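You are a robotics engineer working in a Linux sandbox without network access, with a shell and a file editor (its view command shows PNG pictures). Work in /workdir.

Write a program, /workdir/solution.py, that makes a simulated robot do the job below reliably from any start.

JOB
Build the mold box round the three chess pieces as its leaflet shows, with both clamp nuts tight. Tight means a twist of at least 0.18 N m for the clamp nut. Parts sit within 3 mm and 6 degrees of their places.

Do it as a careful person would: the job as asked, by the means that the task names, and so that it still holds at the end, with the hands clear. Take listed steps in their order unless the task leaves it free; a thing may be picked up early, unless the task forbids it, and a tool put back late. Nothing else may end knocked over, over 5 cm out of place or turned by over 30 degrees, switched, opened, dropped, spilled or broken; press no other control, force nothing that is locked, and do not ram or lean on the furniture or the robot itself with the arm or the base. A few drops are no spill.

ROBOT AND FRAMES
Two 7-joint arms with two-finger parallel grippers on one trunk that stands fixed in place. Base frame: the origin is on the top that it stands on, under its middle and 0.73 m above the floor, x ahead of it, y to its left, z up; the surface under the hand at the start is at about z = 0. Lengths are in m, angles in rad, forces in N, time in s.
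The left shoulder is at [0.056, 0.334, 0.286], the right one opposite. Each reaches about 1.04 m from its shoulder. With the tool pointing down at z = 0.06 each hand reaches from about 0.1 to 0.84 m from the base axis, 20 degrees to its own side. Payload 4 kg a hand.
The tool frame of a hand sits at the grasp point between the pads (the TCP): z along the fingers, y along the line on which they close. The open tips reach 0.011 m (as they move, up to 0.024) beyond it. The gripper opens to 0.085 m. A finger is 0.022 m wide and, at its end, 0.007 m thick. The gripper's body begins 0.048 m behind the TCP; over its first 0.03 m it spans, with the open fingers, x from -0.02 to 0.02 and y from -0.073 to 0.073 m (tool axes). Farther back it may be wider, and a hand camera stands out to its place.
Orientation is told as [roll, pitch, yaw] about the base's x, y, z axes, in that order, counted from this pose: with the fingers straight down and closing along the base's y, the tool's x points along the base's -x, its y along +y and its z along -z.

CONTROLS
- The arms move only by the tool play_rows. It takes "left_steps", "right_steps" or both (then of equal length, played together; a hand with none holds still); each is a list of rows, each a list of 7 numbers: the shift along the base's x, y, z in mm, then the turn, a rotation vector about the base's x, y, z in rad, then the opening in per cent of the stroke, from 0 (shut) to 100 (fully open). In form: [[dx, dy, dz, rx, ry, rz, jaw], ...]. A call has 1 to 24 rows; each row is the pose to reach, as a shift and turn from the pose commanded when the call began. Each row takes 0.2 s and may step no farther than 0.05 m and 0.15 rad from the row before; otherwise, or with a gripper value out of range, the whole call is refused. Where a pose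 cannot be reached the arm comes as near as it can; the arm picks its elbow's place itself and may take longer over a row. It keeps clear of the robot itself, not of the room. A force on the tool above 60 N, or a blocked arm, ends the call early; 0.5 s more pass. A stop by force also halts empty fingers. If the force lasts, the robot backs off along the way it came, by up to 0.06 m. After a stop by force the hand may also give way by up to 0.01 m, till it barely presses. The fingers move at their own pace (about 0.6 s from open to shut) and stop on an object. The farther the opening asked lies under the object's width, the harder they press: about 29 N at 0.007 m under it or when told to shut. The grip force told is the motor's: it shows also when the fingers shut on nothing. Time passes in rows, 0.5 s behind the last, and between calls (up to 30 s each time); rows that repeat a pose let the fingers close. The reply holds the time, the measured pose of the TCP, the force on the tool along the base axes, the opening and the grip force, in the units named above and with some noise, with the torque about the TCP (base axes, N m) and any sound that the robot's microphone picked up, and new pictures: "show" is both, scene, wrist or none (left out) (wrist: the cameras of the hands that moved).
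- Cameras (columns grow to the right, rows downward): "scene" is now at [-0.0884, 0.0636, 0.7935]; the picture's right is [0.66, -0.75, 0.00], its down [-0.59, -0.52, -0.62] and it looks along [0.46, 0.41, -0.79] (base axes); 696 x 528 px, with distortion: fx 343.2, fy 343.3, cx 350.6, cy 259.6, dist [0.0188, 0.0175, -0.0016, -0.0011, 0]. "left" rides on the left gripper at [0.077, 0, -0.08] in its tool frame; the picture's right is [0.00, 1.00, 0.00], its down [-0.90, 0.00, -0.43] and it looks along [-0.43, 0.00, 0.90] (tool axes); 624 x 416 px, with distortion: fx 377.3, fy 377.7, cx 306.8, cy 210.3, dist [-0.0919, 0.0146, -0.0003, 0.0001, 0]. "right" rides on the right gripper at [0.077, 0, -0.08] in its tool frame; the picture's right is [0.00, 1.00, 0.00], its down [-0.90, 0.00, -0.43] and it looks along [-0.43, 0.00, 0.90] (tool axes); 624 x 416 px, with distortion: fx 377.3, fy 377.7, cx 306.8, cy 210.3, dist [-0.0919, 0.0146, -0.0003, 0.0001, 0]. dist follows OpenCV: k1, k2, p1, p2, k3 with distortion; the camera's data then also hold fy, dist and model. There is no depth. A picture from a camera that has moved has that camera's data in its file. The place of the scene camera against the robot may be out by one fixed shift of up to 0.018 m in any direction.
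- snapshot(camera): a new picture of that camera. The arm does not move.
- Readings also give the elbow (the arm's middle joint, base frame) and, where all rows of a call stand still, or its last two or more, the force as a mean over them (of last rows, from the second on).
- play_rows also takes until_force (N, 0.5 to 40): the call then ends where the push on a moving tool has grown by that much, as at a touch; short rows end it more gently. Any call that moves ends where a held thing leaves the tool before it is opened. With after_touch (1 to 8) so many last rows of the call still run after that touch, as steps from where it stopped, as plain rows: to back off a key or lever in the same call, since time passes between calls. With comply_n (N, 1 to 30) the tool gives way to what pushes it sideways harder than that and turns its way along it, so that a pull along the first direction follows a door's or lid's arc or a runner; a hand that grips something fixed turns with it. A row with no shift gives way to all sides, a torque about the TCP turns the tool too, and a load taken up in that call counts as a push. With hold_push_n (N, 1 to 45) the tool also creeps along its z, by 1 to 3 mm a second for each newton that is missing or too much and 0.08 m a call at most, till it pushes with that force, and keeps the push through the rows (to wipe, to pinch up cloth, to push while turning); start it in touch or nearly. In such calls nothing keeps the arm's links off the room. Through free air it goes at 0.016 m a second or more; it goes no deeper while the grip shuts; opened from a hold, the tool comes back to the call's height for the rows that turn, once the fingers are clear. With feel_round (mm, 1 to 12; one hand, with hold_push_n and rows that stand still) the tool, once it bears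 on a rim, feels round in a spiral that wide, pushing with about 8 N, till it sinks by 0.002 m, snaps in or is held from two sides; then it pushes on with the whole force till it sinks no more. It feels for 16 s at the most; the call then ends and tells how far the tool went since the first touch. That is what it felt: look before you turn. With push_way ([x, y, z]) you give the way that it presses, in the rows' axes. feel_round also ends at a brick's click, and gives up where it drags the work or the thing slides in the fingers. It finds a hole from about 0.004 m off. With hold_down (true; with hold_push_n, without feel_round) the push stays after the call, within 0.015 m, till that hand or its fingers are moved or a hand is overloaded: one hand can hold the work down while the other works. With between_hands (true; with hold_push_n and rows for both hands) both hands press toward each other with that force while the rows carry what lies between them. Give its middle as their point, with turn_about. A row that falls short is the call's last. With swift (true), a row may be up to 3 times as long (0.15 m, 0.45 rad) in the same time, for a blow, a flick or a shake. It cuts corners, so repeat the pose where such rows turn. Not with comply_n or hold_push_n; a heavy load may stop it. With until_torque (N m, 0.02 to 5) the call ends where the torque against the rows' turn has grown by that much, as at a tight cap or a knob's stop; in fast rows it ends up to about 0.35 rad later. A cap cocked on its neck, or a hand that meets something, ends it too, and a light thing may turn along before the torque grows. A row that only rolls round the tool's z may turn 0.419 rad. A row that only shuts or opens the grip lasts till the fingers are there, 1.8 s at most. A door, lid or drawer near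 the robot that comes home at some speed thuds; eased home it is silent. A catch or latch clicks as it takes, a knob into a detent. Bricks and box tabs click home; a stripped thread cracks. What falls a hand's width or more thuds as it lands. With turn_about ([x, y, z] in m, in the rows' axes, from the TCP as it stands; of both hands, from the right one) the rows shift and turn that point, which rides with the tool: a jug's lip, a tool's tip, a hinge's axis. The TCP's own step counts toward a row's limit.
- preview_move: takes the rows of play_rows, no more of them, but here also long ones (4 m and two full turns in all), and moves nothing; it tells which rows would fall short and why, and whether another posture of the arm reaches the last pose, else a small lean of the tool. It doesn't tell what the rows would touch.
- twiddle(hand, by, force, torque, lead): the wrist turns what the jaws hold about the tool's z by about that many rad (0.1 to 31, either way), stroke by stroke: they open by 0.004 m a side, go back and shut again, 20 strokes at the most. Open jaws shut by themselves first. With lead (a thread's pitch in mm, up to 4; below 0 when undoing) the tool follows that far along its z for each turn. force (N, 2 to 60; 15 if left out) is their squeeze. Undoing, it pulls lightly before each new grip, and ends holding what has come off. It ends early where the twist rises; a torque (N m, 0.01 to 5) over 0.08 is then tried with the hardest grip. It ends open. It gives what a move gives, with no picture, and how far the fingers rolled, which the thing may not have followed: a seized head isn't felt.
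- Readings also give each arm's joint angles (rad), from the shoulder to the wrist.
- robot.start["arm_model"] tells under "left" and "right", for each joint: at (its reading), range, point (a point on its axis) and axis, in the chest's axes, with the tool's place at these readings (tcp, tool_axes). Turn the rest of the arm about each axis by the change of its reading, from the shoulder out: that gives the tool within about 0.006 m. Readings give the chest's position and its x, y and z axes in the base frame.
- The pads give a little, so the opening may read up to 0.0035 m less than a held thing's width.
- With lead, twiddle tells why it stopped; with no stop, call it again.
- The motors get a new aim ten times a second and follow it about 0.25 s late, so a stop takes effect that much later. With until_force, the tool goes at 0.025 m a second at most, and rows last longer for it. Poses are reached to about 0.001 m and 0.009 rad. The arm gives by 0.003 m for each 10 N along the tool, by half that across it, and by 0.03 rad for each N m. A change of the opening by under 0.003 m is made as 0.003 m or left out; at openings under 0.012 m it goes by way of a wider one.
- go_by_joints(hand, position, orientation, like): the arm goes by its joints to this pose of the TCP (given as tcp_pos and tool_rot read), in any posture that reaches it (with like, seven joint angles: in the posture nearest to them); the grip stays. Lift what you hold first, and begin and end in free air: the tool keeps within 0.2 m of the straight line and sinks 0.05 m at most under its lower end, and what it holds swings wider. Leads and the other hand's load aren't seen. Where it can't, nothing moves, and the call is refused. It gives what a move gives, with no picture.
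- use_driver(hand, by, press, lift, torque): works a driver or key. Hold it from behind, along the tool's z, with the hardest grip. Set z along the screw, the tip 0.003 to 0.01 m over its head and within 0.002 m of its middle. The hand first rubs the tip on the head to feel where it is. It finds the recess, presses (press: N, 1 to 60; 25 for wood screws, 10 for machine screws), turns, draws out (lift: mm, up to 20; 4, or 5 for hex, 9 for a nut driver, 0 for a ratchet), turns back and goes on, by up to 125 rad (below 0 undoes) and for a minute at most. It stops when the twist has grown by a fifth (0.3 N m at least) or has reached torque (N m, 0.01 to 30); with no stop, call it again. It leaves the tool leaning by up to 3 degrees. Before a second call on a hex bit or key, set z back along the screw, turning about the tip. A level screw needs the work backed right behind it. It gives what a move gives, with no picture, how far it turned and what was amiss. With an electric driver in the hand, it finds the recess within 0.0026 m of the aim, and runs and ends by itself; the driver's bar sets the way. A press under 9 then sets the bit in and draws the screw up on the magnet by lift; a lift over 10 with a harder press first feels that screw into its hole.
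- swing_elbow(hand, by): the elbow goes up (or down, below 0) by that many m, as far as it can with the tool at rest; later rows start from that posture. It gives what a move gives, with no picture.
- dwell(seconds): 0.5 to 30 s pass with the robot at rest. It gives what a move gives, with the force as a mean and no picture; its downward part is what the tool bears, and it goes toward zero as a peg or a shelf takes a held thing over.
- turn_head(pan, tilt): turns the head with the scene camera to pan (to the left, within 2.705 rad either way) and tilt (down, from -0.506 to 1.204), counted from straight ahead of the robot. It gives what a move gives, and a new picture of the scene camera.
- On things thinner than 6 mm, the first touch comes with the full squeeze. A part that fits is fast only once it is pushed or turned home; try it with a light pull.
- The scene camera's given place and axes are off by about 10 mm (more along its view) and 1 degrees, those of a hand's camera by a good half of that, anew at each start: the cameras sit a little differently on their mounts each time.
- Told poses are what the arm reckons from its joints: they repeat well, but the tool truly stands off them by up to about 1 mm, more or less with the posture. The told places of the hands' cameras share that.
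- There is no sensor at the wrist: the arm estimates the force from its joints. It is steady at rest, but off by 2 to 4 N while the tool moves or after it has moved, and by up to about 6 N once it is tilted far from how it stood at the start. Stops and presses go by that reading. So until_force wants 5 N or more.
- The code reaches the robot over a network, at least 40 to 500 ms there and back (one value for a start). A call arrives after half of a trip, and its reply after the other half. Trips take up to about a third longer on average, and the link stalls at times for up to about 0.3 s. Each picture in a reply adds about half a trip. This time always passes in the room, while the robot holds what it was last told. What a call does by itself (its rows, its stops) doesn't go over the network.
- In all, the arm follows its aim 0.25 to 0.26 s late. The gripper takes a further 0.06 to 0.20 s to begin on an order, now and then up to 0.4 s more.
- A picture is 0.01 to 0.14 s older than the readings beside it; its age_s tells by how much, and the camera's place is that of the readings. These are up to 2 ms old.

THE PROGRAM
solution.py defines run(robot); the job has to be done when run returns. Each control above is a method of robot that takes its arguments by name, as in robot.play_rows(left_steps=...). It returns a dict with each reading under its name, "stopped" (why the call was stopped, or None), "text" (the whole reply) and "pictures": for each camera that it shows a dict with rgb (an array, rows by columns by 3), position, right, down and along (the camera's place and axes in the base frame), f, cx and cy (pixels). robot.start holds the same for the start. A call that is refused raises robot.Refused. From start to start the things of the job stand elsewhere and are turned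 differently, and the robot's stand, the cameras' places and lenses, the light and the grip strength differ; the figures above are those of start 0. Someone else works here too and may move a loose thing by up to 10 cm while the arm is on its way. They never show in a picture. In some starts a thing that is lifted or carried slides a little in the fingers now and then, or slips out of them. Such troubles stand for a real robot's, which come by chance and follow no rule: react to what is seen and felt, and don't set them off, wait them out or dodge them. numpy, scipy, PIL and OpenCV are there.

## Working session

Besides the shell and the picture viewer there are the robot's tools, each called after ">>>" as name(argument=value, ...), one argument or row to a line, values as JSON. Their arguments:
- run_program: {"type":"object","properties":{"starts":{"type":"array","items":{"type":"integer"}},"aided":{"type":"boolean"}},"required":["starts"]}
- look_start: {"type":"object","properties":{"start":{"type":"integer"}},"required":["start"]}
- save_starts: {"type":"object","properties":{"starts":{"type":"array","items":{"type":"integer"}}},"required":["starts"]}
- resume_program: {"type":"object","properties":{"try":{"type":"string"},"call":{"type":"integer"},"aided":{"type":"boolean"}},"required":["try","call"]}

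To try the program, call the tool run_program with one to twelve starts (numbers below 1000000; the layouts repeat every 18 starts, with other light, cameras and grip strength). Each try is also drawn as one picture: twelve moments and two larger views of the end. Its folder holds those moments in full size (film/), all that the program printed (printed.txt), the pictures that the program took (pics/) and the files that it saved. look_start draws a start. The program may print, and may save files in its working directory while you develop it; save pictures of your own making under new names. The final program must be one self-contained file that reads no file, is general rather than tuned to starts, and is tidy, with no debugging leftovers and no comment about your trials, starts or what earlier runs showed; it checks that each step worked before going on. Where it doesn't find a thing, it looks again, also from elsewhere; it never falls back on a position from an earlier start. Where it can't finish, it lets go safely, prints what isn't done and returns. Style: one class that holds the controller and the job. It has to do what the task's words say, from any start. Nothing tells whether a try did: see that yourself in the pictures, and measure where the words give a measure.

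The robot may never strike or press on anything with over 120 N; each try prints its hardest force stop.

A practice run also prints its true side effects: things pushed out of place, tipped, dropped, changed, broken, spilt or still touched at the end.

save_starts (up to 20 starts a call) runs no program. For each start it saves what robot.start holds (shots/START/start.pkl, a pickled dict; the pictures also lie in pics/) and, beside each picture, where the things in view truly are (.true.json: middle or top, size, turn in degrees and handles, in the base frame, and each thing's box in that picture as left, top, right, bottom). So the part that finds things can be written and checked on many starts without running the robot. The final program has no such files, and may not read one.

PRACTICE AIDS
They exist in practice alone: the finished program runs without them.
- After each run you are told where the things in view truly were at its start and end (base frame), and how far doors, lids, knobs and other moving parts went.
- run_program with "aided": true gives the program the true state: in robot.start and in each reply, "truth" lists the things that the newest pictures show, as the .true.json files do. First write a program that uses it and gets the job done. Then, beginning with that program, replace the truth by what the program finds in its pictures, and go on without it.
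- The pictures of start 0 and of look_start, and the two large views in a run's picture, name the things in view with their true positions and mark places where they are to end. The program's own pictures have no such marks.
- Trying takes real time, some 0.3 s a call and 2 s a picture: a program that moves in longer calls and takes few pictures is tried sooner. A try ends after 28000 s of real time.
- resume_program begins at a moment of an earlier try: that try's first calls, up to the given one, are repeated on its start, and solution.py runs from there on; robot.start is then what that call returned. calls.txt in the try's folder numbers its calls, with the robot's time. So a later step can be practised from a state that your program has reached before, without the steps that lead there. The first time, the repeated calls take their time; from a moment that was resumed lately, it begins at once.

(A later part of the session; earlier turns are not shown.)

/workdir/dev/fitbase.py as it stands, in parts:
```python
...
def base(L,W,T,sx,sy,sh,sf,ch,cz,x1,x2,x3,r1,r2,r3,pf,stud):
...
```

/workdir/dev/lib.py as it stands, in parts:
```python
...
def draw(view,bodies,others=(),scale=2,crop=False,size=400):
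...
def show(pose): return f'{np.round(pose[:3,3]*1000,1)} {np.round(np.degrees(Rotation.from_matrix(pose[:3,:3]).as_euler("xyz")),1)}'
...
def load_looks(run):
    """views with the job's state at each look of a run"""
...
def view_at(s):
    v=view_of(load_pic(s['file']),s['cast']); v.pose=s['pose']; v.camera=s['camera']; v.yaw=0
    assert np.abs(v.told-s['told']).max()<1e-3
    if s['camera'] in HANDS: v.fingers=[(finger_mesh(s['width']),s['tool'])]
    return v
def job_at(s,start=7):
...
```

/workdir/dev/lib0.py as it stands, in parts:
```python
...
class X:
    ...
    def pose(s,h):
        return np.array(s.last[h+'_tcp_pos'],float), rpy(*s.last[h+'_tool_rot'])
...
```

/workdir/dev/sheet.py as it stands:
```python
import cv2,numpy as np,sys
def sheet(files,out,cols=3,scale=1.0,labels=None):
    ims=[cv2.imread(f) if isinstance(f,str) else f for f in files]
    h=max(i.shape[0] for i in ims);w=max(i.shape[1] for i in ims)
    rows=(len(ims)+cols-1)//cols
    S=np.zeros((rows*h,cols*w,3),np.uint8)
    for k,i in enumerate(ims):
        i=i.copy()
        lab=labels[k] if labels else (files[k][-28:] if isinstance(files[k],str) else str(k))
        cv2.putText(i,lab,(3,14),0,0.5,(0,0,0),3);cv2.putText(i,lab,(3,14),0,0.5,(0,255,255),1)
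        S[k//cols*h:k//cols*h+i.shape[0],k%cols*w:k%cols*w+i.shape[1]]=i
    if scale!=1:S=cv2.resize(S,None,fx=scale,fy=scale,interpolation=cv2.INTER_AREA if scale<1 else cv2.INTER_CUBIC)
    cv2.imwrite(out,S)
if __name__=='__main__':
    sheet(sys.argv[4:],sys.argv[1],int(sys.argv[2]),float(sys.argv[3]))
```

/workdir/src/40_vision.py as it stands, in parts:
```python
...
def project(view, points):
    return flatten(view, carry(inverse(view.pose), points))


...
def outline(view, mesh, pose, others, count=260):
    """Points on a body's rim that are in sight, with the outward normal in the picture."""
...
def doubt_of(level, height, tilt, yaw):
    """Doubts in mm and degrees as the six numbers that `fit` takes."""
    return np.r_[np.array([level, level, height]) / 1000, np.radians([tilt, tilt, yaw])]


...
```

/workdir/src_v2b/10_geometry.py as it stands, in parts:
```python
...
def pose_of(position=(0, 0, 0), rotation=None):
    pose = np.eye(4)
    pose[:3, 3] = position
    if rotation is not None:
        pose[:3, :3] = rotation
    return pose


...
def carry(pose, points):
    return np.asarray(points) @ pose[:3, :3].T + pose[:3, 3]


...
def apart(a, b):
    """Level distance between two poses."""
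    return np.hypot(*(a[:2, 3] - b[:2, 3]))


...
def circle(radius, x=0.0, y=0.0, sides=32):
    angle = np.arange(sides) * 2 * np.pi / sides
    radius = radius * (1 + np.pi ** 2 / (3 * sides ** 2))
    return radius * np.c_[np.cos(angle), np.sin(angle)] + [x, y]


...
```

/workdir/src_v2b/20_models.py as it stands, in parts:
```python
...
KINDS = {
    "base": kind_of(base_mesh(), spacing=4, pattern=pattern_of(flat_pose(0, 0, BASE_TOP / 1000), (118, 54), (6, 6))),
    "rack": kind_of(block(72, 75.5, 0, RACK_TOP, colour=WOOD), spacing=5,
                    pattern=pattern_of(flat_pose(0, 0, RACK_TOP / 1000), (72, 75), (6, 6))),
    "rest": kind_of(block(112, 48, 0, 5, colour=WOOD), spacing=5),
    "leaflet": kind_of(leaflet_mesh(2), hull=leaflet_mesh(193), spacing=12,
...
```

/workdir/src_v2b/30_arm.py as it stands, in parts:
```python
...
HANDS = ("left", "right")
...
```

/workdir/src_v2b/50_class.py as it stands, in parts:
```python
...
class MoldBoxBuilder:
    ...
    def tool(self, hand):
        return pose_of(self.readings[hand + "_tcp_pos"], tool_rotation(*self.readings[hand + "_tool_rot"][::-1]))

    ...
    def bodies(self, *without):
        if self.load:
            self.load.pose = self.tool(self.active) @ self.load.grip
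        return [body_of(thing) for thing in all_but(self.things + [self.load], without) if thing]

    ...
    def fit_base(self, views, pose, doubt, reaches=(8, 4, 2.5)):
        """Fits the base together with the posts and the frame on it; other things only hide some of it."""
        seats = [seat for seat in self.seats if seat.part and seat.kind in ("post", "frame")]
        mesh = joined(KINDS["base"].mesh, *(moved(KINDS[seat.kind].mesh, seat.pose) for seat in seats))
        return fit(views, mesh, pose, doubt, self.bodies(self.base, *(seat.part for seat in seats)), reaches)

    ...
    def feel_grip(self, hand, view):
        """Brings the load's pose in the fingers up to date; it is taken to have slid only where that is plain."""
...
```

```bash
cd /workdir && ls runs/017_start21 | grep -v "^d[0-9]" | grep -v state_ | head -20; sed -n 258,300p runs/017_start21/printed.txt | cut -c1-200; python3 - <<'E'
exec(open('dev/lib.py').read())
L=load_looks('017_start21')
for s in L:
    if s['n']>236 and s['n']<320:
        print(s['n'],[(np.round(np.array(t['centre'])*1000,1).tolist(),t['tilt']) for t in s['truth'] if t['name']=='corner post' and t['tilt']])
E
```

```text
calls.txt
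film
film.png
looks.pkl
pics
printed.txt
solution.py
[285 t718 c90 w795]   shows long wall True [0. 0. 0.] err [-0.2  0.3 -0.3] yaw 0 tilt 0
[287 t722 c90 w798]   forget long wall [0.325 0.775 0.004]
[288 t725 c90 w802] picked long wall width 0.0048 grip [-0.2 -0.5 69.3] [180.   -0.  179.8]
[289 t729 c90 w808] travel left [0.285 0.48  0.181] [ 0.   -0.   -1.57] J [-0.79  0.1  -0.21  2.22  0.02  0.82 -1.  ]
[290 t729 c90 w810]   track base True [320.3 479.4   0. ] [  0.    0.  -89.9] err [ 0.3 -0.6 -0.5] yaw 0 tilt 0
[290 t729 c90 w810]   grip [-0.3  0.3 69.5] [-179.8    0.2  179.7] 0.78 251 0.56 w 0.0048 err [-0.3  0.3 -1.1] yaw 0 tilt 0
[292 t731 c90 w814]   track base True [320.3 479.2   0. ] [  0.    0.  -89.8] err [ 0.3 -0.8 -0.5] yaw 0 tilt 0
[292 t731 c90 w814]   grip [ 0.4  0.1 69.5] [-179.8   -0.  -179.9] 0.84 254 0.47 w 0.0048 err [ 0.1  0.9 -0.7] yaw 0 tilt 1
[294 t738 c90 w830] inserted long wall base [0.9, -0.9, 2.7]
[295 t740 c90 w834] delivered long wall base [284.3 479.1  16. ] [  0.    0.  -89.8]
[297 t742 c91 w839]   track base True [320.1 479.5   0. ] [  0.   0. -90.] err [ 0.1 -0.5 -0.5] yaw -0 tilt 0
[297 t742 c91 w839] filled [('long wall', array([  0.5, -35.1,  47. ]), 0, [0.016, 0.078]), ('long wall', array([ 0.5, 36.9, 47. ]), 0, [0.016, 0.078])]
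[297 t742 c98 w846] plan frame [0.18 0.48] 2.95 left lean 31/30 w16 -> base [0.32  0.479 0.078] tilt 0
[298 t752 c98 w853] travel left [0.14  0.484 0.141] [-0.01 -0.54 -1.56] J [-1.49  0.4  -0.22  2.2  -0.07  1.06 -0.26]
[299 t752 c98 w854]   forget pawn [-0.141  0.301 -0.   ]
[299 t752 c98 w854] measure frame True [180.2 477.9  12. ] [-0.4 -0.4 90.2] err [ 0.2 -2.1 -0. ] yaw -180 tilt 0
[299 t752 c100 w856] approached frame [0.18  0.478] 3.02 left lean 30/30 w16 -> base [0.32  0.479 0.078] tilt 0
[302 t760 c100 w863]   shows frame True [ 0.1 -0.6  0.2] err [ 0.3 -2.7  0.2] yaw -180 tilt 0
[304 t764 c100 w866]   forget frame [0.18  0.477 0.012]
[305 t767 c100 w872] picked frame width 0.0159 grip [ 9.8 40.1 25. ] [180.  30.  -0.]
[306 t769 c100 w876] travel left [0.28  0.484 0.139] [-0.   -0.52 -1.57] J [-1.21  0.51 -0.34  2.02 -0.19  1.05 -0.57]
[307 t769 c100 w877]   track base True [320.9 476.3   0. ] [  0.    0.  -90.1] err [ 0.9 -3.7 -0.5] yaw -0 tilt 0
[307 t769 c101 w877]   grip [12.3 40.4 23.9] [-179.5   29.6    0. ] 0.94 230 0.21 w 0.0159 err [0.2 0.  0.8] yaw 180 tilt 1
[309 t771 c101 w881]   track base True [320.6 475.7   0. ] [  0.   0. -90.] err [ 0.6 -4.3 -0.5] yaw -0 tilt 0
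[309 t771 c101 w881]   grip [12.2 40.1 23.8] [-179.5   29.7   -0. ] 0.97 235 0.17 w 0.0159 err [0.5 0.6 0.1] yaw 180 tilt 0
[311 t775 c101 w889] inserted frame base [-0.2, -0.7, 2.7]
[312 t777 c101 w894] delivered frame base [320.6 475.7  78. ] [  0.   0. -90.]
[314 t779 c101 w898]   track base False [320.6 475.7   0. ] [  0.   0. -90.] err [ 0.6 -4.3 -0.5] yaw -0 tilt 0
[315 t784 c101 w901] travel left [0.36  0.446 0.201] [ 0.    0.3  -0.64] J [-0.07  0.31  0.12  1.91  0.2   1.14 -2.42]
[316 t784 c102 w902]   track base False [320.6 475.7   0. ] [  0.   0. -90.] err [ 0.6 -4.3 -0.5] yaw -0 tilt 0
[316 t784 c102 w902] find_base left [325.3 487.5   3.2] [   3.1    4.4 -114. ] 0.06 445 1.88
[316 t784 c102 w903]   track base False [320.6 475.7   0. ] [  0.   0. -90.] err [ 0.6 -4.3 -0.5] yaw -0 tilt 0
[319 t794 c103 w911] travel left [0.295 0.518 0.261] [0.   0.3  2.11] J [-0.04  0.16  1.06  1.97 -0.41  1.28  2.29]
[320 t794 c103 w912]   track base False [320.6 475.7   0. ] [  0.   0. -90.] err [ 0.6 -4.3 -0.5] yaw -0 tilt 0
[320 t794 c103 w912] find_base left [310.3 517.4 -33.9] [  1.5  -4.3 -86.6] 0.31 205 1.43
[320 t794 c104 w912]   track base False [320.6 475.7   0. ] [  0.   0. -90.] err [ 0.6 -4.3 -0.5] yaw -0 tilt 0
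[321 t800 c104 w916] travel left [0.278 0.45  0.321] [ 0.    0.31 -2.6 ] J [-0.37 -0.37  0.07  2.14  0.06  1.06 -0.12]
[322 t800 c104 w917]   track base False [320.6 475.7   0. ] [  0.   0. -90.] err [ 0.6 -4.3 -0.5] yaw -0 tilt 0
[322 t800 c104 w918] find_base left [312.2 538.5  17.7] [ -4.    6.  -88.8] 0.48 336 1.16
[322 t800 c105 w918]   track base False [320.6 475.7   0. ] [  0.   0. -90.] err [ 0.6 -4.3 -0.5] yaw -0 tilt 0
[322 t800 c105 w918] TROUBLE RuntimeError('the mold base was not found')
the mold base was not found
[323 t806 c105 w923] travel left [0.36  0.446 0.201] [ 0.    0.3  -0.64] J [-0.46  0.34 -0.38  1.9   0.35  1.18 -2.6 ]
239 []
241 []
246 []
248 []
251 []
256 []
258 []
263 []
265 []
268 []
273 []
275 []
280 []
282 []
285 []
290 []
292 []
297 [([357.0, 397.0, 42.0], 30), ([285.0, 397.0, 43.0], 30)]
299 [([357.0, 397.0, 42.0], 30), ([285.0, 397.0, 43.0], 30)]
302 [([357.0, 397.0, 42.0], 30), ([285.0, 397.0, 43.0], 30)]
307 [([357.0, 397.0, 42.0], 30), ([285.0, 397.0, 42.0], 30)]
309 [([357.0, 397.0, 42.0], 30), ([285.0, 397.0, 42.0], 30)]
314 [([357.0, 397.0, 42.0], 30), ([285.0, 397.0, 42.0], 30)]
316 [([357.0, 397.0, 42.0], 30), ([285.0, 397.0, 42.0], 30)]
```

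```bash
cd /workdir && cat > dev/t30.py <<'E'
exec(open('/workdir/dev/lib.py').read())
NAMES={"long wall":"long wall","short wall":"short wall"}
rows=[]
for run in sorted(glob.glob('/workdir/runs/017*')):
    name=run.split('/')[-1]; L=load_looks(name); st=int(name.split('start')[1])
    for s in L:
        if not s['load'] or 'wall' not in s['load']['kind'] or s['camera'] not in HANDS: continue
        J=job_at(s,st); v=view_at(s); h=s['camera']
        tb=[t for t in s['truth'] if t['name']=='mold base']; tw=[t for t in s['truth'] if t['name']==J.load.kind]
        if not tb or not tw or apart(J.tool(h),J.base.pose)>0.1: continue
        for t in J.things: t.pose=pose_of(t.pose[:3,3],Rotation.from_matrix(t.pose[:3,:3]).as_matrix())
        rb=J.fit_base([v],J.base.pose,doubt_of(1,0.4,0.1,0.15))
        r=J.feel_grip(h,v)
        k=KINDS[J.load.kind]; m=carry(r.pose,k.middle); t=min(tw,key=lambda t:np.linalg.norm(m-t['centre']))
        ew=m-t['centre']; eb=rb.pose[:3,3]-tb[0]['centre']
        e=(ew-eb)@J.tool(h)[:3,:3]*1000
        print(name[4:],s['n'],J.load.kind[:5],h[0],'z%.0f'%(J.tool(h)[2,3]*1000),e[:2].round(1),'wall',(ew@J.tool(h)[:3,:3]*1000).round(1),'base',(eb@J.tool(h)[:3,:3]*1000)[:2].round(1),round(rb.support,2),round(rb.firmness,2),round(r.support,2),round(r.firmness,2))
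        rows.append((J.load.kind=='long wall',*e[:2]))
rows=np.array(rows)
for k in (0,1): print(k,rows[rows[:,0]==k,1:].mean(0),rows[rows[:,0]==k,1:].std(0))
E
python3 dev/t30.py
```

```text
start16 262 short l z185 [-0.1 -0.7] wall [ 0.2 -0.6 -0.9] base [0.3 0.1] 0.86 0.81 0.75 0.7
start16 264 short l z161 [ 0.7 -0.7] wall [ 0.7 -0.4 -1. ] base [0.  0.4] 0.86 0.84 0.84 0.78
start16 280 short l z184 [-0.4 -0.9] wall [ 0.4 -0.1 -0.9] base [0.8 0.8] 0.87 0.81 0.75 0.72
start16 282 short l z160 [ 0.5 -0. ] wall [ 1.1  0.5 -0.9] base [0.6 0.5] 0.84 0.76 0.82 0.77
start16 321 long  l z181 [-0.5  0.3] wall [ 0.2 -0.1  0.2] base [ 0.7 -0.4] 0.78 0.73 0.91 0.92
start16 323 long  l z159 [-0.2  0.8] wall [ 0.5 -0.1 -0.1] base [ 0.7 -0.9] 0.82 0.8 0.99 0.99
start16 338 long  l z182 [-1.3  0.2] wall [-0.4 -0.4  0.2] base [ 0.8 -0.6] 0.83 0.72 0.93 0.93
start16 340 long  l z158 [-1.1  0.8] wall [-0.7  0.2  0.4] base [ 0.4 -0.6] 0.76 0.72 0.98 0.98
start17 190 short l z184 [ 1.1 -0.4] wall [ 0.6  0.4 -0.4] base [-0.5  0.9] 0.84 0.76 0.7 0.6
start17 192 short l z161 [0.6 0.1] wall [ 0.3  1.6 -1.1] base [-0.3  1.6] 0.8 0.72 0.72 0.63
start17 207 short l z184 [0.2 0.2] wall [-0.2  1.1 -1.2] base [-0.4  0.9] 0.81 0.76 0.74 0.66
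start17 209 short l z161 [0.7 0.4] wall [ 0.4  1.2 -1.7] base [-0.3  0.9] 0.77 0.7 0.81 0.74
start17 226 long  l z181 [0.8 0.8] wall [1.6 1.  0.1] base [0.8 0.3] 0.85 0.78 0.94 0.89
start17 228 long  l z158 [0.4 1.4] wall [1.  1.3 0.6] base [ 0.7 -0.1] 0.79 0.75 0.9 0.79
start17 243 long  l z181 [-0.5  0.4] wall [0.6 0.7 0.1] base [1.2 0.3] 0.86 0.85 0.95 0.96
start17 245 long  l z158 [-0.5  0.5] wall [0.9 0.6 0.1] base [1.4 0.1] 0.91 0.9 0.99 0.98
start20 454 short l z184 [ 0.2 -0.3] wall [ 0.7  0.2 -0.2] base [0.5 0.5] 0.82 0.8 0.85 0.88
start20 456 short l z161 [ 0.6 -0.1] wall [ 1.   0.5 -0.3] base [0.4 0.6] 0.8 0.72 0.86 0.84
start20 472 short l z184 [0.3 0.2] wall [0.6 0.5 0.1] base [0.3 0.2] 0.81 0.77 0.74 0.66
start20 474 short l z161 [ 0.5 -0.2] wall [ 0.9  0.4 -0.2] base [0.4 0.6] 0.79 0.71 0.78 0.78
start20 489 long  l z181 [-0.1  0.8] wall [ 0.1 -0.6  0.2] base [ 0.2 -1.4] 0.77 0.74 0.92 0.94
start20 491 long  l z159 [0.1 0.7] wall [ 0.3 -0.5  0.9] base [ 0.2 -1.2] 0.82 0.81 0.92 0.93
start21 239 short l z184 [0.4 0.5] wall [0.5 0.1 0.5] base [ 0.1 -0.4] 0.84 0.78 0.85 0.88
start21 241 short l z162 [0.7 1.6] wall [0.5 1.8 0.2] base [-0.2  0.2] 0.82 0.74 0.77 0.76
start21 256 short l z185 [1.  1.2] wall [0.7 0.8 0.1] base [-0.4 -0.4] 0.83 0.78 0.8 0.85
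start21 258 short l z162 [0.9 1. ] wall [ 0.4  0.6 -0.1] base [-0.5 -0.4] 0.77 0.7 0.81 0.82
start21 273 long  l z181 [ 2.4 -0.7] wall [ 2.2 -0.2  1.1] base [-0.1  0.5] 0.78 0.66 0.89 0.36
start21 275 long  l z158 [ 1.  -0.5] wall [ 0.8 -0.3  0.6] base [-0.3  0.2] 0.8 0.68 0.81 0.01
start21 290 long  l z180 [ 0.7 -0.3] wall [ 0.3 -0.3  1.1] base [-0.4  0.1] 0.82 0.67 0.78 0.63
start21 292 long  l z159 [ 2.1 -0.6] wall [0.9 0.1 0.7] base [-1.2  0.7] 0.82 0.7 0.84 0.18
start23 195 short l z184 [ 1.2 -0.4] wall [ 0.   0.9 -2.2] base [-1.2  1.2] 0.86 0.82 0.85 0.85
start23 197 short l z162 [ 0.2 -0. ] wall [-0.4  0.9 -2.2] base [-0.5  1. ] 0.82 0.76 0.87 0.91
start23 212 short l z184 [-0.2  0. ] wall [-1.2  1.4  0.5] base [-1.   1.4] 0.83 0.78 0.83 0.84
start23 214 short l z162 [0.3 0.1] wall [-1.   1.4 -0.6] base [-1.3  1.3] 0.83 0.81 0.69 0.73
start23 229 long  l z181 [0.3 0.2] wall [1.2 0.6 0.9] base [0.9 0.4] 0.84 0.76 0.83 0.65
start23 231 long  l z159 [-0.   0.5] wall [0.8 1.1 0.7] base [0.8 0.6] 0.83 0.76 1.0 1.0
start23 269 long  l z181 [-0.8  0.1] wall [0.2 0.7 0.3] base [1.  0.6] 0.83 0.68 0.97 0.98
start23 271 long  l z159 [-1.1  0.7] wall [0.2 1.6 0.8] base [1.3 0.9] 0.78 0.72 0.99 0.98
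start24 203 short l z184 [0.6 0.8] wall [ 0.6  1.3 -0.3] base [-0.1  0.5] 0.84 0.8 0.78 0.75
start24 205 short l z162 [0.7 0.6] wall [ 0.9  0.9 -0.3] base [0.2 0.2] 0.84 0.8 0.74 0.74
start24 220 short l z184 [0.3 1.1] wall [ 0.3  1.  -0.2] base [-0.1 -0.1] 0.86 0.81 0.72 0.7
start24 222 short l z161 [0.7 1.2] wall [ 0.6  1.  -0. ] base [-0.1 -0.1] 0.81 0.76 0.76 0.75
start24 237 long  l z182 [1.2 0.8] wall [ 0.7  0.3 -0.4] base [-0.5 -0.5] 0.68 0.58 0.99 0.98
start24 239 long  l z158 [0.8 0.5] wall [ 0.7 -0.  -0.6] base [-0.2 -0.5] 0.69 0.6 0.98 0.98
start24 254 long  l z181 [0.7 0.9] wall [ 0.7  0.4 -0.7] base [-0.  -0.5] 0.83 0.74 0.96 0.98
start24 256 long  l z158 [-0.  1.] wall [0.4 0.5 0.1] base [ 0.4 -0.5] 0.83 0.82 0.97 0.98
start27 252 short l z184 [0.1 0.6] wall [-0.1  1.1 -0.6] base [-0.2  0.6] 0.87 0.84 0.92 0.93
start27 254 short l z160 [ 0.3 -0. ] wall [ 0.3  0.4 -0.6] base [-0.   0.5] 0.86 0.84 0.78 0.77
start27 270 short l z184 [-0.8  0.6] wall [-0.2  1.1  0.2] base [0.6 0.5] 0.87 0.77 0.7 0.67
start27 272 short l z161 [-0.5 -0.2] wall [-0.2  0.7 -0.6] base [0.2 0.9] 0.85 0.8 0.66 0.57
start27 287 long  l z181 [-0.1  0.7] wall [ 0.5  0.6 -0.8] base [ 0.6 -0.1] 0.87 0.85 0.91 0.93
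start27 289 long  l z158 [-0.6  0.6] wall [ 0.2  1.1 -0.7] base [0.8 0.4] 0.77 0.65 0.96 0.96
start27 305 long  l z181 [0.2 0.7] wall [ 0.6  1.2 -0. ] base [0.5 0.5] 0.84 0.69 0.82 0.9
start27 307 long  l z158 [0.3 1.1] wall [ 0.7  1.6 -0.8] base [0.4 0.5] 0.84 0.77 0.91 0.95
start33 198 short l z185 [-0.6  0.1] wall [-0.5  0.  -0.4] base [ 0.1 -0.1] 0.87 0.85 0.71 0.74
start33 200 short l z161 [-0.7 -0.6] wall [-0.5 -0.6  0.6] base [ 0.1 -0. ] 0.79 0.77 0.73 0.73
start33 219 short r z184 [0.1 0.6] wall [0.1 0.3 0.7] base [ 0.  -0.4] 0.89 0.8 0.9 0.87
start33 221 short r z162 [0.3 0.2] wall [ 0.5 -0.2 -0.3] base [ 0.1 -0.4] 0.81 0.7 0.85 0.79
start33 258 long  r z181 [-0.3  1.1] wall [-1.3  0.2  0.2] base [-0.9 -0.9] 0.78 0.7 0.88 0.83
start33 260 long  r z159 [0.7 0.5] wall [ 0.1 -0.4  1.2] base [-0.6 -0.9] 0.85 0.84 0.87 0.53
start33 275 long  r z181 [-14.9   0.4] wall [0.8 0.2 1. ] base [15.8 -0.2] 0.7 0.59 0.8 0.31
start33 277 long  r z158 [-16.2   0.9] wall [-0.3  0.7  0.8] base [15.9 -0.2] 0.72 0.62 0.98 0.97
0 [0.31   0.1972] [0.5016 0.5968]
1 [-0.8935  0.5023] [4.0164 0.505 ]
```

```bash
cd /workdir && cat > dev/t31.py <<'E'
exec(open('/workdir/dev/lib.py').read())
ims=[]
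for name,n in (('017_start21',292),('017_start21',275),('017_start33',275),('017_start33',260)):
    s=[s for s in load_looks(name) if s['n']==n][0]
    J=job_at(s,int(name.split('start')[1])); v=view_at(s); h=s['camera']
    rb=J.fit_base([v],J.base.pose,doubt_of(1,0.4,0.1,0.15)); r=J.feel_grip(h,v)
    print([ (t['centre'],t['yaw'],t['tilt']) for t in s['truth'] if t['name']=='mold base'],show(rb.pose))
    im=draw(v,[(KINDS[J.load.kind].mesh,r.pose)],J.bodies(J.load),1.4)
    for p in outline(v,KINDS['base'].mesh,rb.pose,J.bodies(J.base)).pixels: cv2.circle(im,tuple(np.round((p+.5)*1.4-.5).astype(int)),1,(0,255,0),-1)
    ims.append(im)
cv2.imwrite('v/a.jpg',np.vstack([np.hstack(ims[:2]),np.hstack(ims[2:])]))
E
python3 dev/t31.py
```

```text
[([0.32, 0.48, 0.049], -90.0, 0)] [320.3 479.2   0.8] [ -0.   -0.1 -89.8]
[([0.32, 0.48, 0.049], -90.0, 0)] [320.4 479.6   0.5] [ -0.   -0.  -89.9]
[([0.43, -0.07, 0.049], 180.0, 0)] [429.4 -69.8   0.7] [ -0.1  -0.1 179.6]
[([0.43, -0.07, 0.049], 180.0, 0)] [429.6 -69.2   0.3] [ -0.2  -0.  179.6]
```

View /workdir/v/a.jpg

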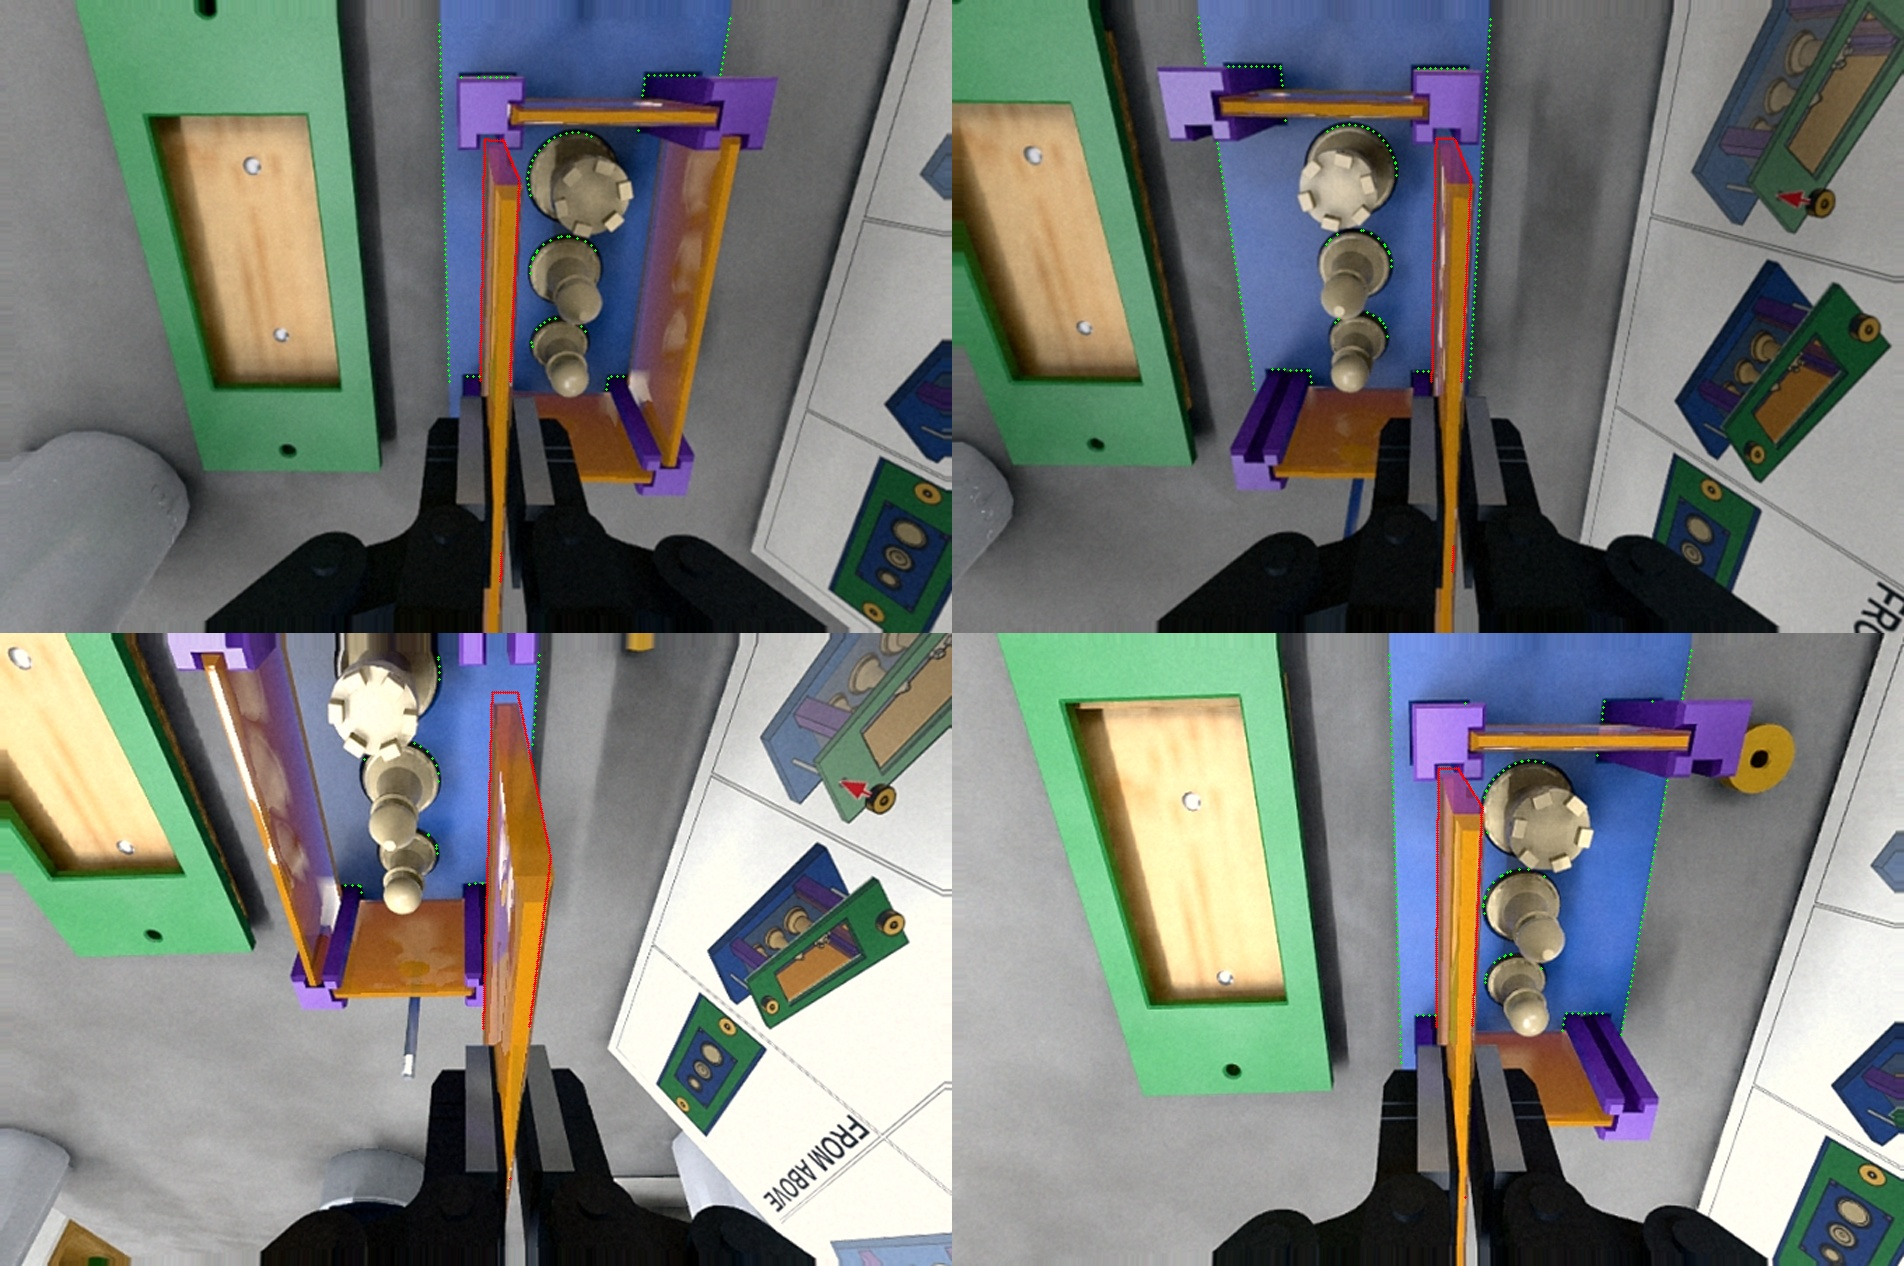

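```bash
cd /workdir && for f in runs/01[2347]*/printed.txt; do grep -H -B3 -E "left the tool|slipped out" $f | grep -E "picked|left the tool|slipped|travel" | cut -c1-190 | grep -v "^the" ; done | sed 's/runs.//; s/.printed.txt//' | grep -vE "^[0-9a-z_]+[:-]the " | head -60; grep -hE "  grip " runs/017*/printed.txt | awk '{print}' | python3 -c "
import sys,re
for l in sys.stdin:
    pass
"; grep -E "picked|  grip" runs/017_start33/printed.txt | tail -12 | cut -c1-170
```

```text
012_start0-[137 t383 c39] picked post width 0.02 grip [-0.1 -0.2 69.4] [-179.9    0.1  -90.1]
012_start0:[138 t383 c39]    stopped play_rows stopped in row 15 (left hand): the held thing left the tool; the commanded pose is now the measured one [0.3964, 0.3657, 0.180
013_start3:[217 t490 c56 w606]    stopped play_rows stopped in row 11 (left hand): the held thing left the tool; the commanded pose is now the measured one [0.3265, 0.734, 0
014_start14-[246 t551 c43 w419] travel left [0.373 0.324 0.181] [-0.   -0.   -3.14] J [-0.54  0.25 -0.66  2.09  0.2   0.87 -0.24]
014_start14:[253 t560 c43 w428]    stopped play_rows stopped in row 9 (left hand): the held thing left the tool; the commanded pose is now the measured one [0.3729, 0.3257, 
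017_start16-[ 90 t247 c31 w232] picked rook width 0.0268 grip [ 6.8  0.2 53.9] [-177.8    9.5   15.3]
017_start16:[ 91 t247 c31 w234]    stopped play_rows stopped in row 5 (left hand): the held thing left the tool; the commanded pose is now the measured one [0.3337, 0.3646, 
017_start16:[ 91 t249 c31 w234] TROUBLE RuntimeError('the rook slipped out of the fingers')
017_start16:[296 t656 c81 w719]    stopped play_rows stopped in row 6 (left hand): the held thing left the tool; the commanded pose is now the measured one [0.3772, 0.6949, 
017_start16:[296 t658 c81 w719] TROUBLE RuntimeError('the long wall slipped out of the fingers')
017_start20-[504 t1318 c102 w1261] picked long wall width 0.0048 grip [ 0.5 -0.8 69.3] [-179.8    0.1    0.7]
017_start20:[505 t1318 c102 w1263]    stopped play_rows stopped in row 5 (left hand): the held thing left the tool; the commanded pose is now the measured one [0.3684, 0.269
017_start20:[505 t1319 c102 w1263] TROUBLE RuntimeError('the long wall slipped out of the fingers')
017_start23:[244 t598 c53 w644]    stopped play_rows stopped in row 5 (left hand): the held thing left the tool; the commanded pose is now the measured one [0.3756, 0.3234, 
017_start23:[244 t600 c53 w644] TROUBLE RuntimeError('the long wall slipped out of the fingers')
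017_start33:[234 t509 c52 w558]    stopped play_rows stopped in row 6 (right hand): the held thing left the tool; the commanded pose is now the measured one [0.6445, -0.0741
017_start33:[234 t510 c52 w558] TROUBLE RuntimeError('the long wall slipped out of the fingers')
[256 t558 c56 w609] picked long wall width 0.0048 grip [-0.3  0.2 69.5] [-179.7   -0.1    0.1]
[258 t562 c56 w616]   grip [-1.4  0.1 69.5] [-179.8   -0.1    0.2] 0.88 248 0.34 w 0.0048 err [-1.3 -0.2 -0.2] yaw -0 tilt 0
[260 t564 c56 w620]   grip [-0.5 -0.3 69.9] [-180.    -0.3    0.3] 0.87 258 0.38 w 0.0048 err [ 0.1  0.4 -1.2] yaw -1 tilt 0
[273 t591 c57 w657] picked long wall width 0.0048 grip [18.6  0.3 66.3] [179.8  20.   -0.1]
[275 t595 c57 w664]   grip [21.1  0.2 66.6] [-179.9   19.8    0.2] 0.8 329 0.54 w 0.0048 err [ 0.4 -0.2 -1.2] yaw 0 tilt 0
[277 t596 c58 w667]   grip [19.1  0.7 66.2] [-179.8   19.9   -0. ] 0.98 324 0.34 w 0.0048 err [-0.6 -0.6 -0.6] yaw 0 tilt 0
[290 t634 c71 w726] picked frame width 0.0159 grip [ 0.1 39.7 21.6] [-179.9   -0.1    0.1]
[292 t636 c71 w731]   grip [-0.2 40.5 22.1] [-179.9   -0.1    0.2] 0.93 198 0.26 w 0.0159 err [-1.   0.2 -0.7] yaw 179 tilt 0
[294 t637 c72 w734]   grip [-0.3 40.6 22.1] [-179.9   -0.2    0.2] 0.87 207 0.31 w 0.0159 err [-0.5 -0.1 -0.7] yaw 179 tilt 0
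[307 t674 c85 w788] picked nut width 0.0261 grip [-0.3 -0.5 28.7] [-180.     0.2   90.3]
[309 t676 c86 w792]   grip [ 0.4 -0.3 27.7] [179.8   0.2  90.3] 0.98 124 0.18 w 0.0261 err [-0.3  0.1  0.1] yaw 112 tilt 0
[311 t677 c86 w795]   grip [ 0.5 -0.6 27.6] [179.8   0.2  90.3] 0.97 138 0.19 w 0.0261 err [-0.2  0.1  0.1] yaw 112 tilt 0
```

```bash
cd /workdir && grep -h "stopped play_rows" runs/01[2-7]*/printed.txt | sed -E 's/.*stopped play_rows //; s/[0-9.-]+/N/g; s/left|right/H/g' | cut -c1-150 | sort | uniq -c | sort -rn | head -12; sed -n 28,75p runs/017_start19/printed.txt | cut -c1-175 | grep -vE "find_base|unwind"
```

```text
     26 stopped in row N (H hand): the arm was blocked (forearm on something outside); the commanded pose is now the measured one [N, N, N] [N, N, N] N
     17 stopped in row N (H hand): the force on the tool changed by as much as was asked; the commanded pose now lies on the row's line, as far along as the t
      8 stopped in row N (H hand): the held thing H the tool; the commanded pose is now the measured one [N, N, N] [N, N, N] N
      2 stopped in row N (H hand): the force on the tool passed its limit at N N (the readings are from after the stop); the commanded pose is now the measure
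      1 stopped in row N (H hand): it sank and bears again, or is held from two sides; the commanded pose is now the measured one [N, N, N] [N, N, N] N
[ 39 t138 c10 w122]    leaflet [ 478.9 -232.2    0.2] [ -0.6   0.3 -89.4] False err [ -11.3 -686.8   -1.3] yaw 1 tilt 0
[ 39 t138 c10 w122]    leaflet [489.1 454.3   0.3] [ -0.8  -0.4 -91.3] False err [-0.5 -1.9 -1.5] yaw -1 tilt 0
[ 39 t138 c10 w122]    base [370.3 430.1   0. ] [  0.   0. -90.] False err [ 0.3  0.1 -0.5] yaw 0 tilt 0
[ 40 t142 c11 w125] travel right [0.253 0.327 0.217] [ 0.    0.6  -1.42] J [ 1.11  0.65 -0.06  1.42 -0.5   0.61  0.92]
[ 45 t163 c11 w141] travel left [0.228 0.494 0.231] [0.   0.31 1.72] J [-0.94  0.09  0.11  2.08 -0.22  1.22  2.57]
[ 47 t168 c11 w146] travel left [0.332 0.675 0.231] [0.   0.3  2.51] J [-1.    0.41  0.16  1.65 -0.39  1.19  1.95]
[ 50 t176 c11 w153] travel left [0.379 0.597 0.231] [ 0.    0.31 -1.42] J [ 0.01  0.29  0.64  1.88  0.14  0.9  -1.21]
[ 52 t183 c15 w167] travel left [0.21  0.401 0.321] [ 0.    0.3  -0.64] J [ 0.4  -0.22  0.37  2.04  0.25  1.56 -2.58]
[ 54 t188 c16 w173] travel left [0.483 0.312 0.306] [ 0.    0.6  -2.21] J [ 0.57  0.18  0.13  1.85  0.65  1.09 -1.69]
[ 56 t192 c16 w176] travel left [0.341 0.15  0.321] [ 0.    0.3  -2.21] J [ 0.78  0.09 -0.07  1.77  0.31  1.36 -1.86]
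[ 59 t198 c17 w182] travel left [0.358 0.622 0.321] [ 0.    0.31 -1.81] J [ 0.08  0.1   0.8   1.78  0.12  1.04 -0.67]
[ 62 t205 c17 w188] travel left [0.128 0.164 0.321] [ 0.    0.31 -2.6 ] J [ 1.03 -0.24 -0.44  2.04  0.18  1.45 -2.04]
[ 65 t212 c17 w194] travel left [0.21  0.641 0.321] [ 0.    0.3  -0.64] J [-0.15  0.1   0.78  1.78  0.24  1.3  -1.64]
[ 67 t218 c17 w198] travel left [0.528 0.164 0.321] [ 0.    0.31 -2.6 ] J [ 0.57  0.33  0.1   1.46  0.25  1.2  -1.09]
[ 69 t222 c18 w201] travel left [0.483 0.552 0.306] [ 0.    0.6  -2.21] J [ 0.14  0.11  0.44  1.94  0.51  0.66 -0.99]
[ 70 t222 c20 w205]    leaflet [ 483.8 -230.3    1.4] [ -2.6   0.2 -89.6] False err [  -1.8 -685.2   -3.6] yaw 0 tilt 0
[ 70 t222 c20 w205]    leaflet [492.  454.4   3. ] [ -2.5  -0.1 -89.6] False err [ 6.1  0.4 -1.8] yaw 0 tilt 0
[ 70 t222 c20 w205]    base [370.3 430.1   0. ] [  0.   0. -90.] False err [ 0.3  0.1 -0.5] yaw 0 tilt 0
[ 70 t222 c20 w205]    frame [232.  445.5  13. ] [-0.1  0.8 90.3] False err [-0.  -0.5  1. ] yaw -180 tilt 0
[ 70 t222 c20 w205]    rest [232.  445.5   0. ] [ 0.   0.  90.3] False 
[ 70 t222 c20 w205]    rack [375.  664.6   0. ] [0.  0.  0.1] False 
[ 70 t222 c20 w205]    short wall [375.1 604.5   4.4] [-0.  0. -0.] False err [ 0.1 -0.4  0.4] yaw -0 tilt 0
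[ 70 t222 c20 w205]    long wall [375.1 644.5   4.4] [-0.  0. -0.] False err [ 0.1 -0.4  0.4] yaw -0 tilt 0
[ 70 t222 c20 w205]    short wall [375.1 684.5   4.3] [-0.  0. -0.] False err [ 0.1 -0.4  0.3] yaw -0 tilt 0
[ 70 t222 c20 w205]    long wall [375.1 724.5   4.3] [-0.  0. -0.] False err [ 0.1 -0.4  0.3] yaw -0 tilt 0
[ 70 t222 c20 w205]    post [453.3 500.    0.1] [   0.    0. -100.] False err [-0.7 -1.1 -0.4] yaw -1 tilt 0
[ 70 t222 c20 w205]    nut [146.  539.6  -0.1] [-0. -0.  0.] False err [-0.  -1.4 -0.1] yaw 25 tilt 0
[ 70 t222 c20 w205]    bishop [268.2 287.5  -0.1] [-0. -0.  0.] False err [ 0.2  0.5 -0.6] yaw -178 tilt 0
[ 70 t222 c20 w205]    post [219.9 238.5  -0. ] [ -0.   -0.  -93.4] False err [-0.1  0.5 -0.5] yaw 1 tilt 0
[ 70 t222 c20 w205]    nut [143.4 356.9  -0.3] [ 0. -0.  0.] False err [-0.6 -1.1 -0.3] yaw -180 tilt 0
[ 70 t222 c20 w205]    bishop [275.1 192.5   0. ] [0. 0. 0.] False err [  7.1 -94.5  -0.5] yaw -178 tilt 0
[ 70 t222 c20 w205]    post [100.8 224.9   0. ] [-0.   0.  88.6] False err [-0.2 -0.1 -0.5] yaw -0 tilt 0
[ 70 t222 c20 w205]    post [410.9 181.1   0. ] [-0.   0.  76.9] False err [-0.2 -0.9 -0.5] yaw 1 tilt 0
[ 70 t222 c20 w205]    pawn [582.5 167.3  -0. ] [-0.  0.  0.] False err [ 0.5 -0.7  0.2] yaw -27 tilt 0
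[ 70 t222 c20 w205]    rook [644.7 816.2   0. ] [-0. -0.  0.] False err [369.7 625.2  -1.5] yaw 145 tilt 0
[ 70 t222 c21 w206] plan rook [0.645 0.816] 1.58 left lean 20/20 w27 -> base [0.37  0.469 0.011] tilt 0
[ 71 t230 c21 w210] travel left [0.642 0.813 0.165] [ 0.    0.35 -2.36] J [-0.63  0.96  0.13  0.84 -0.08  1.   -0.07]
[ 72 t230 c22 w211]   forget rook [0.645 0.816 0.   ]
[ 72 t230 c22 w212] measure rook False [644.7 816.2   0. ] [-0. -0.  0.] err [369.7 625.2  -1.5] yaw 145 tilt 0
[ 72 t230 c22 w212] approached NONE
[ 72 t230 c22 w212] filled [('resin rook', array([239.1, -95.3,  25. ]), 0, [0.0, 0.049])]
[ 73 t233 c22 w214] travel left [0.602 0.791 0.281] [ 0.    0.31 -2.6 ] J [-0.72  0.81  0.03  0.76 -0.09  1.27  0.21]
[ 78 t247 c22 w223] travel left [0.637 0.875 0.162] [-0.   -0.6   0.54] J [-0.62  0.94  0.46  1.07 -0.81  0.72 -2.39]
[ 82 t266 c22 w237] travel left [0.669 0.855 0.136] [ 0.    0.6  -2.21] J [-0.57  0.98  0.2   1.03 -0.    0.56 -0.3 ]
```

```bash
cd /workdir && grep -nE "examined|SETTLE|sought|TROUBLE|forget|blocked|plan |measure" runs/017_start19/printed.txt | cut -c1-170 | sed -n 4,40p; python3 - <<'E'
exec(open('dev/lib.py').read())
L=load_looks('017_start19')
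ims=[]
for s in L:
    if s['n'] in (55,57,60,63,68,70,72,74):
        v=view_at(s); im=np.clip(v.rgb[...,::-1],0,255).astype('u1').copy()
        for q in ([0.275,0.1925,0.03],[0.6447,0.816,0.03]):
            p=project(v,np.array([q]))[0]; cv2.circle(im,tuple(np.clip(p,-999,999).astype(int)),25,(0,0,255),1)
        cv2.putText(im,str(s['n']),(10,30),0,1,(0,0,255),2)
        ims.append(im)
ims+= [ims[0]*0]*(-len(ims)%3)
cv2.imwrite('v/a.jpg',cv2.resize(np.vstack([np.hstack(ims[i:i+3]) for i in range(0,len(ims),3)]),None,fx=0.8,fy=0.8,interpolation=cv2.INTER_AREA))
E
```

```text
77:[ 87 t280 c24 w250] examined ['rook'] [0.722 0.926 0.02 ]
87:[106 t354 c26 w299] examined ['rook'] [0.898 0.81  0.02 ]
95:[120 t404 c28 w334] examined ['rook'] [0.693 0.805 0.02 ]
100:[129 t433 c30 w353] examined ['rook'] [1.01  0.862 0.02 ]
108:[143 t498 c32 w396] examined ['rook'] [0.603 0.908 0.02 ]
115:[155 t536 c34 w427] examined ['rook'] [0.598 0.805 0.02 ]
122:[167 t581 c36 w466] examined ['rook'] [0.803 0.853 0.02 ]
127:[176 t616 c38 w496] examined ['rook'] [0.456 1.254 0.02 ]
132:[187 t658 c40 w530] examined ['rook'] [0.414 1.252 0.02 ]
140:[201 t720 c43 w579] examined ['rook'] [0.803 0.823 0.02 ]
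144:[209 t749 c43 w606]    stopped play_rows stopped in row 18 (left hand): the arm was blocked (forearm on something outside); the commanded pose is now the measured one
146:[212 t767 c44 w620]    stopped play_rows stopped in row 17 (left hand): the arm was blocked (forearm on something outside); the commanded pose is now the measured one
148:[215 t781 c44 w632]    stopped play_rows stopped in row 17 (left hand): the arm was blocked (forearm on something outside); the commanded pose is now the measured one
152:[221 t803 c44 w652]    stopped play_rows stopped in row 18 (left hand): the arm was blocked (forearm on something outside); the commanded pose is now the measured one
154:[224 t821 c44 w664]    stopped play_rows stopped in row 17 (left hand): the arm was blocked (forearm on something outside); the commanded pose is now the measured one
156:[227 t835 c44 w675]    stopped play_rows stopped in row 17 (left hand): the arm was blocked (forearm on something outside); the commanded pose is now the measured one
160:[232 t858 c46 w690] examined ['rook'] [1.066 0.854 0.02 ]
164:[239 t880 c48 w710] examined ['rook'] [0.671 1.285 0.02 ]
168:[247 t898 c50 w727] examined ['rook'] [0.723 1.295 0.02 ]
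169:[247 t898 c50 w727] examined ['rook'] [1.176 0.989 0.02 ]
174:[257 t924 c51 w752] examined ['rook'] [0.196 0.812 0.02 ]
182:[274 t966 c54 w791] examined ['rook'] [0.92  1.157 0.02 ]
183:[274 t966 c54 w791] examined ['rook'] [1.144 0.754 0.02 ]
189:[286 t998 c56 w821] examined ['rook'] [0.759 1.236 0.02 ]
193:[294 t1013 c58 w836] examined ['rook'] [0.83  1.239 0.02 ]
194:[294 t1013 c58 w836] examined ['rook'] [1.141 0.971 0.02 ]
195:[294 t1013 c58 w836] examined ['rook'] [1.143 1.013 0.02 ]
202:[310 t1065 c60 w881] examined ['rook'] [1.046 0.56  0.02 ]
210:[326 t1120 c63 w928] examined ['rook'] [0.639 0.824 0.02 ]
214:[334 t1144 c65 w949] examined ['rook'] [-0.036  0.821  0.02 ]
219:[346 t1177 c66 w979] examined ['rook'] [0.444 0.79  0.02 ]
223:[353 t1197 c67 w998] examined ['rook'] [-0.154  0.449  0.02 ]
229:[367 t1246 c70 w1041] examined ['rook'] [0.57  0.523 0.02 ]
230:[367 t1246 c70 w1041] examined ['rook'] [0.721 0.406 0.02 ]
232:[370 t1257 c70 w1050] examined ['rook'] [0.762 1.422 0.02 ]
247:[386 t1291 c73 w1081] examined ['rook'] [0.74  0.495 0.02 ]
248:[386 t1291 c74 w1081] examined ['rook'] [0.731 0.327 0.02 ]
```

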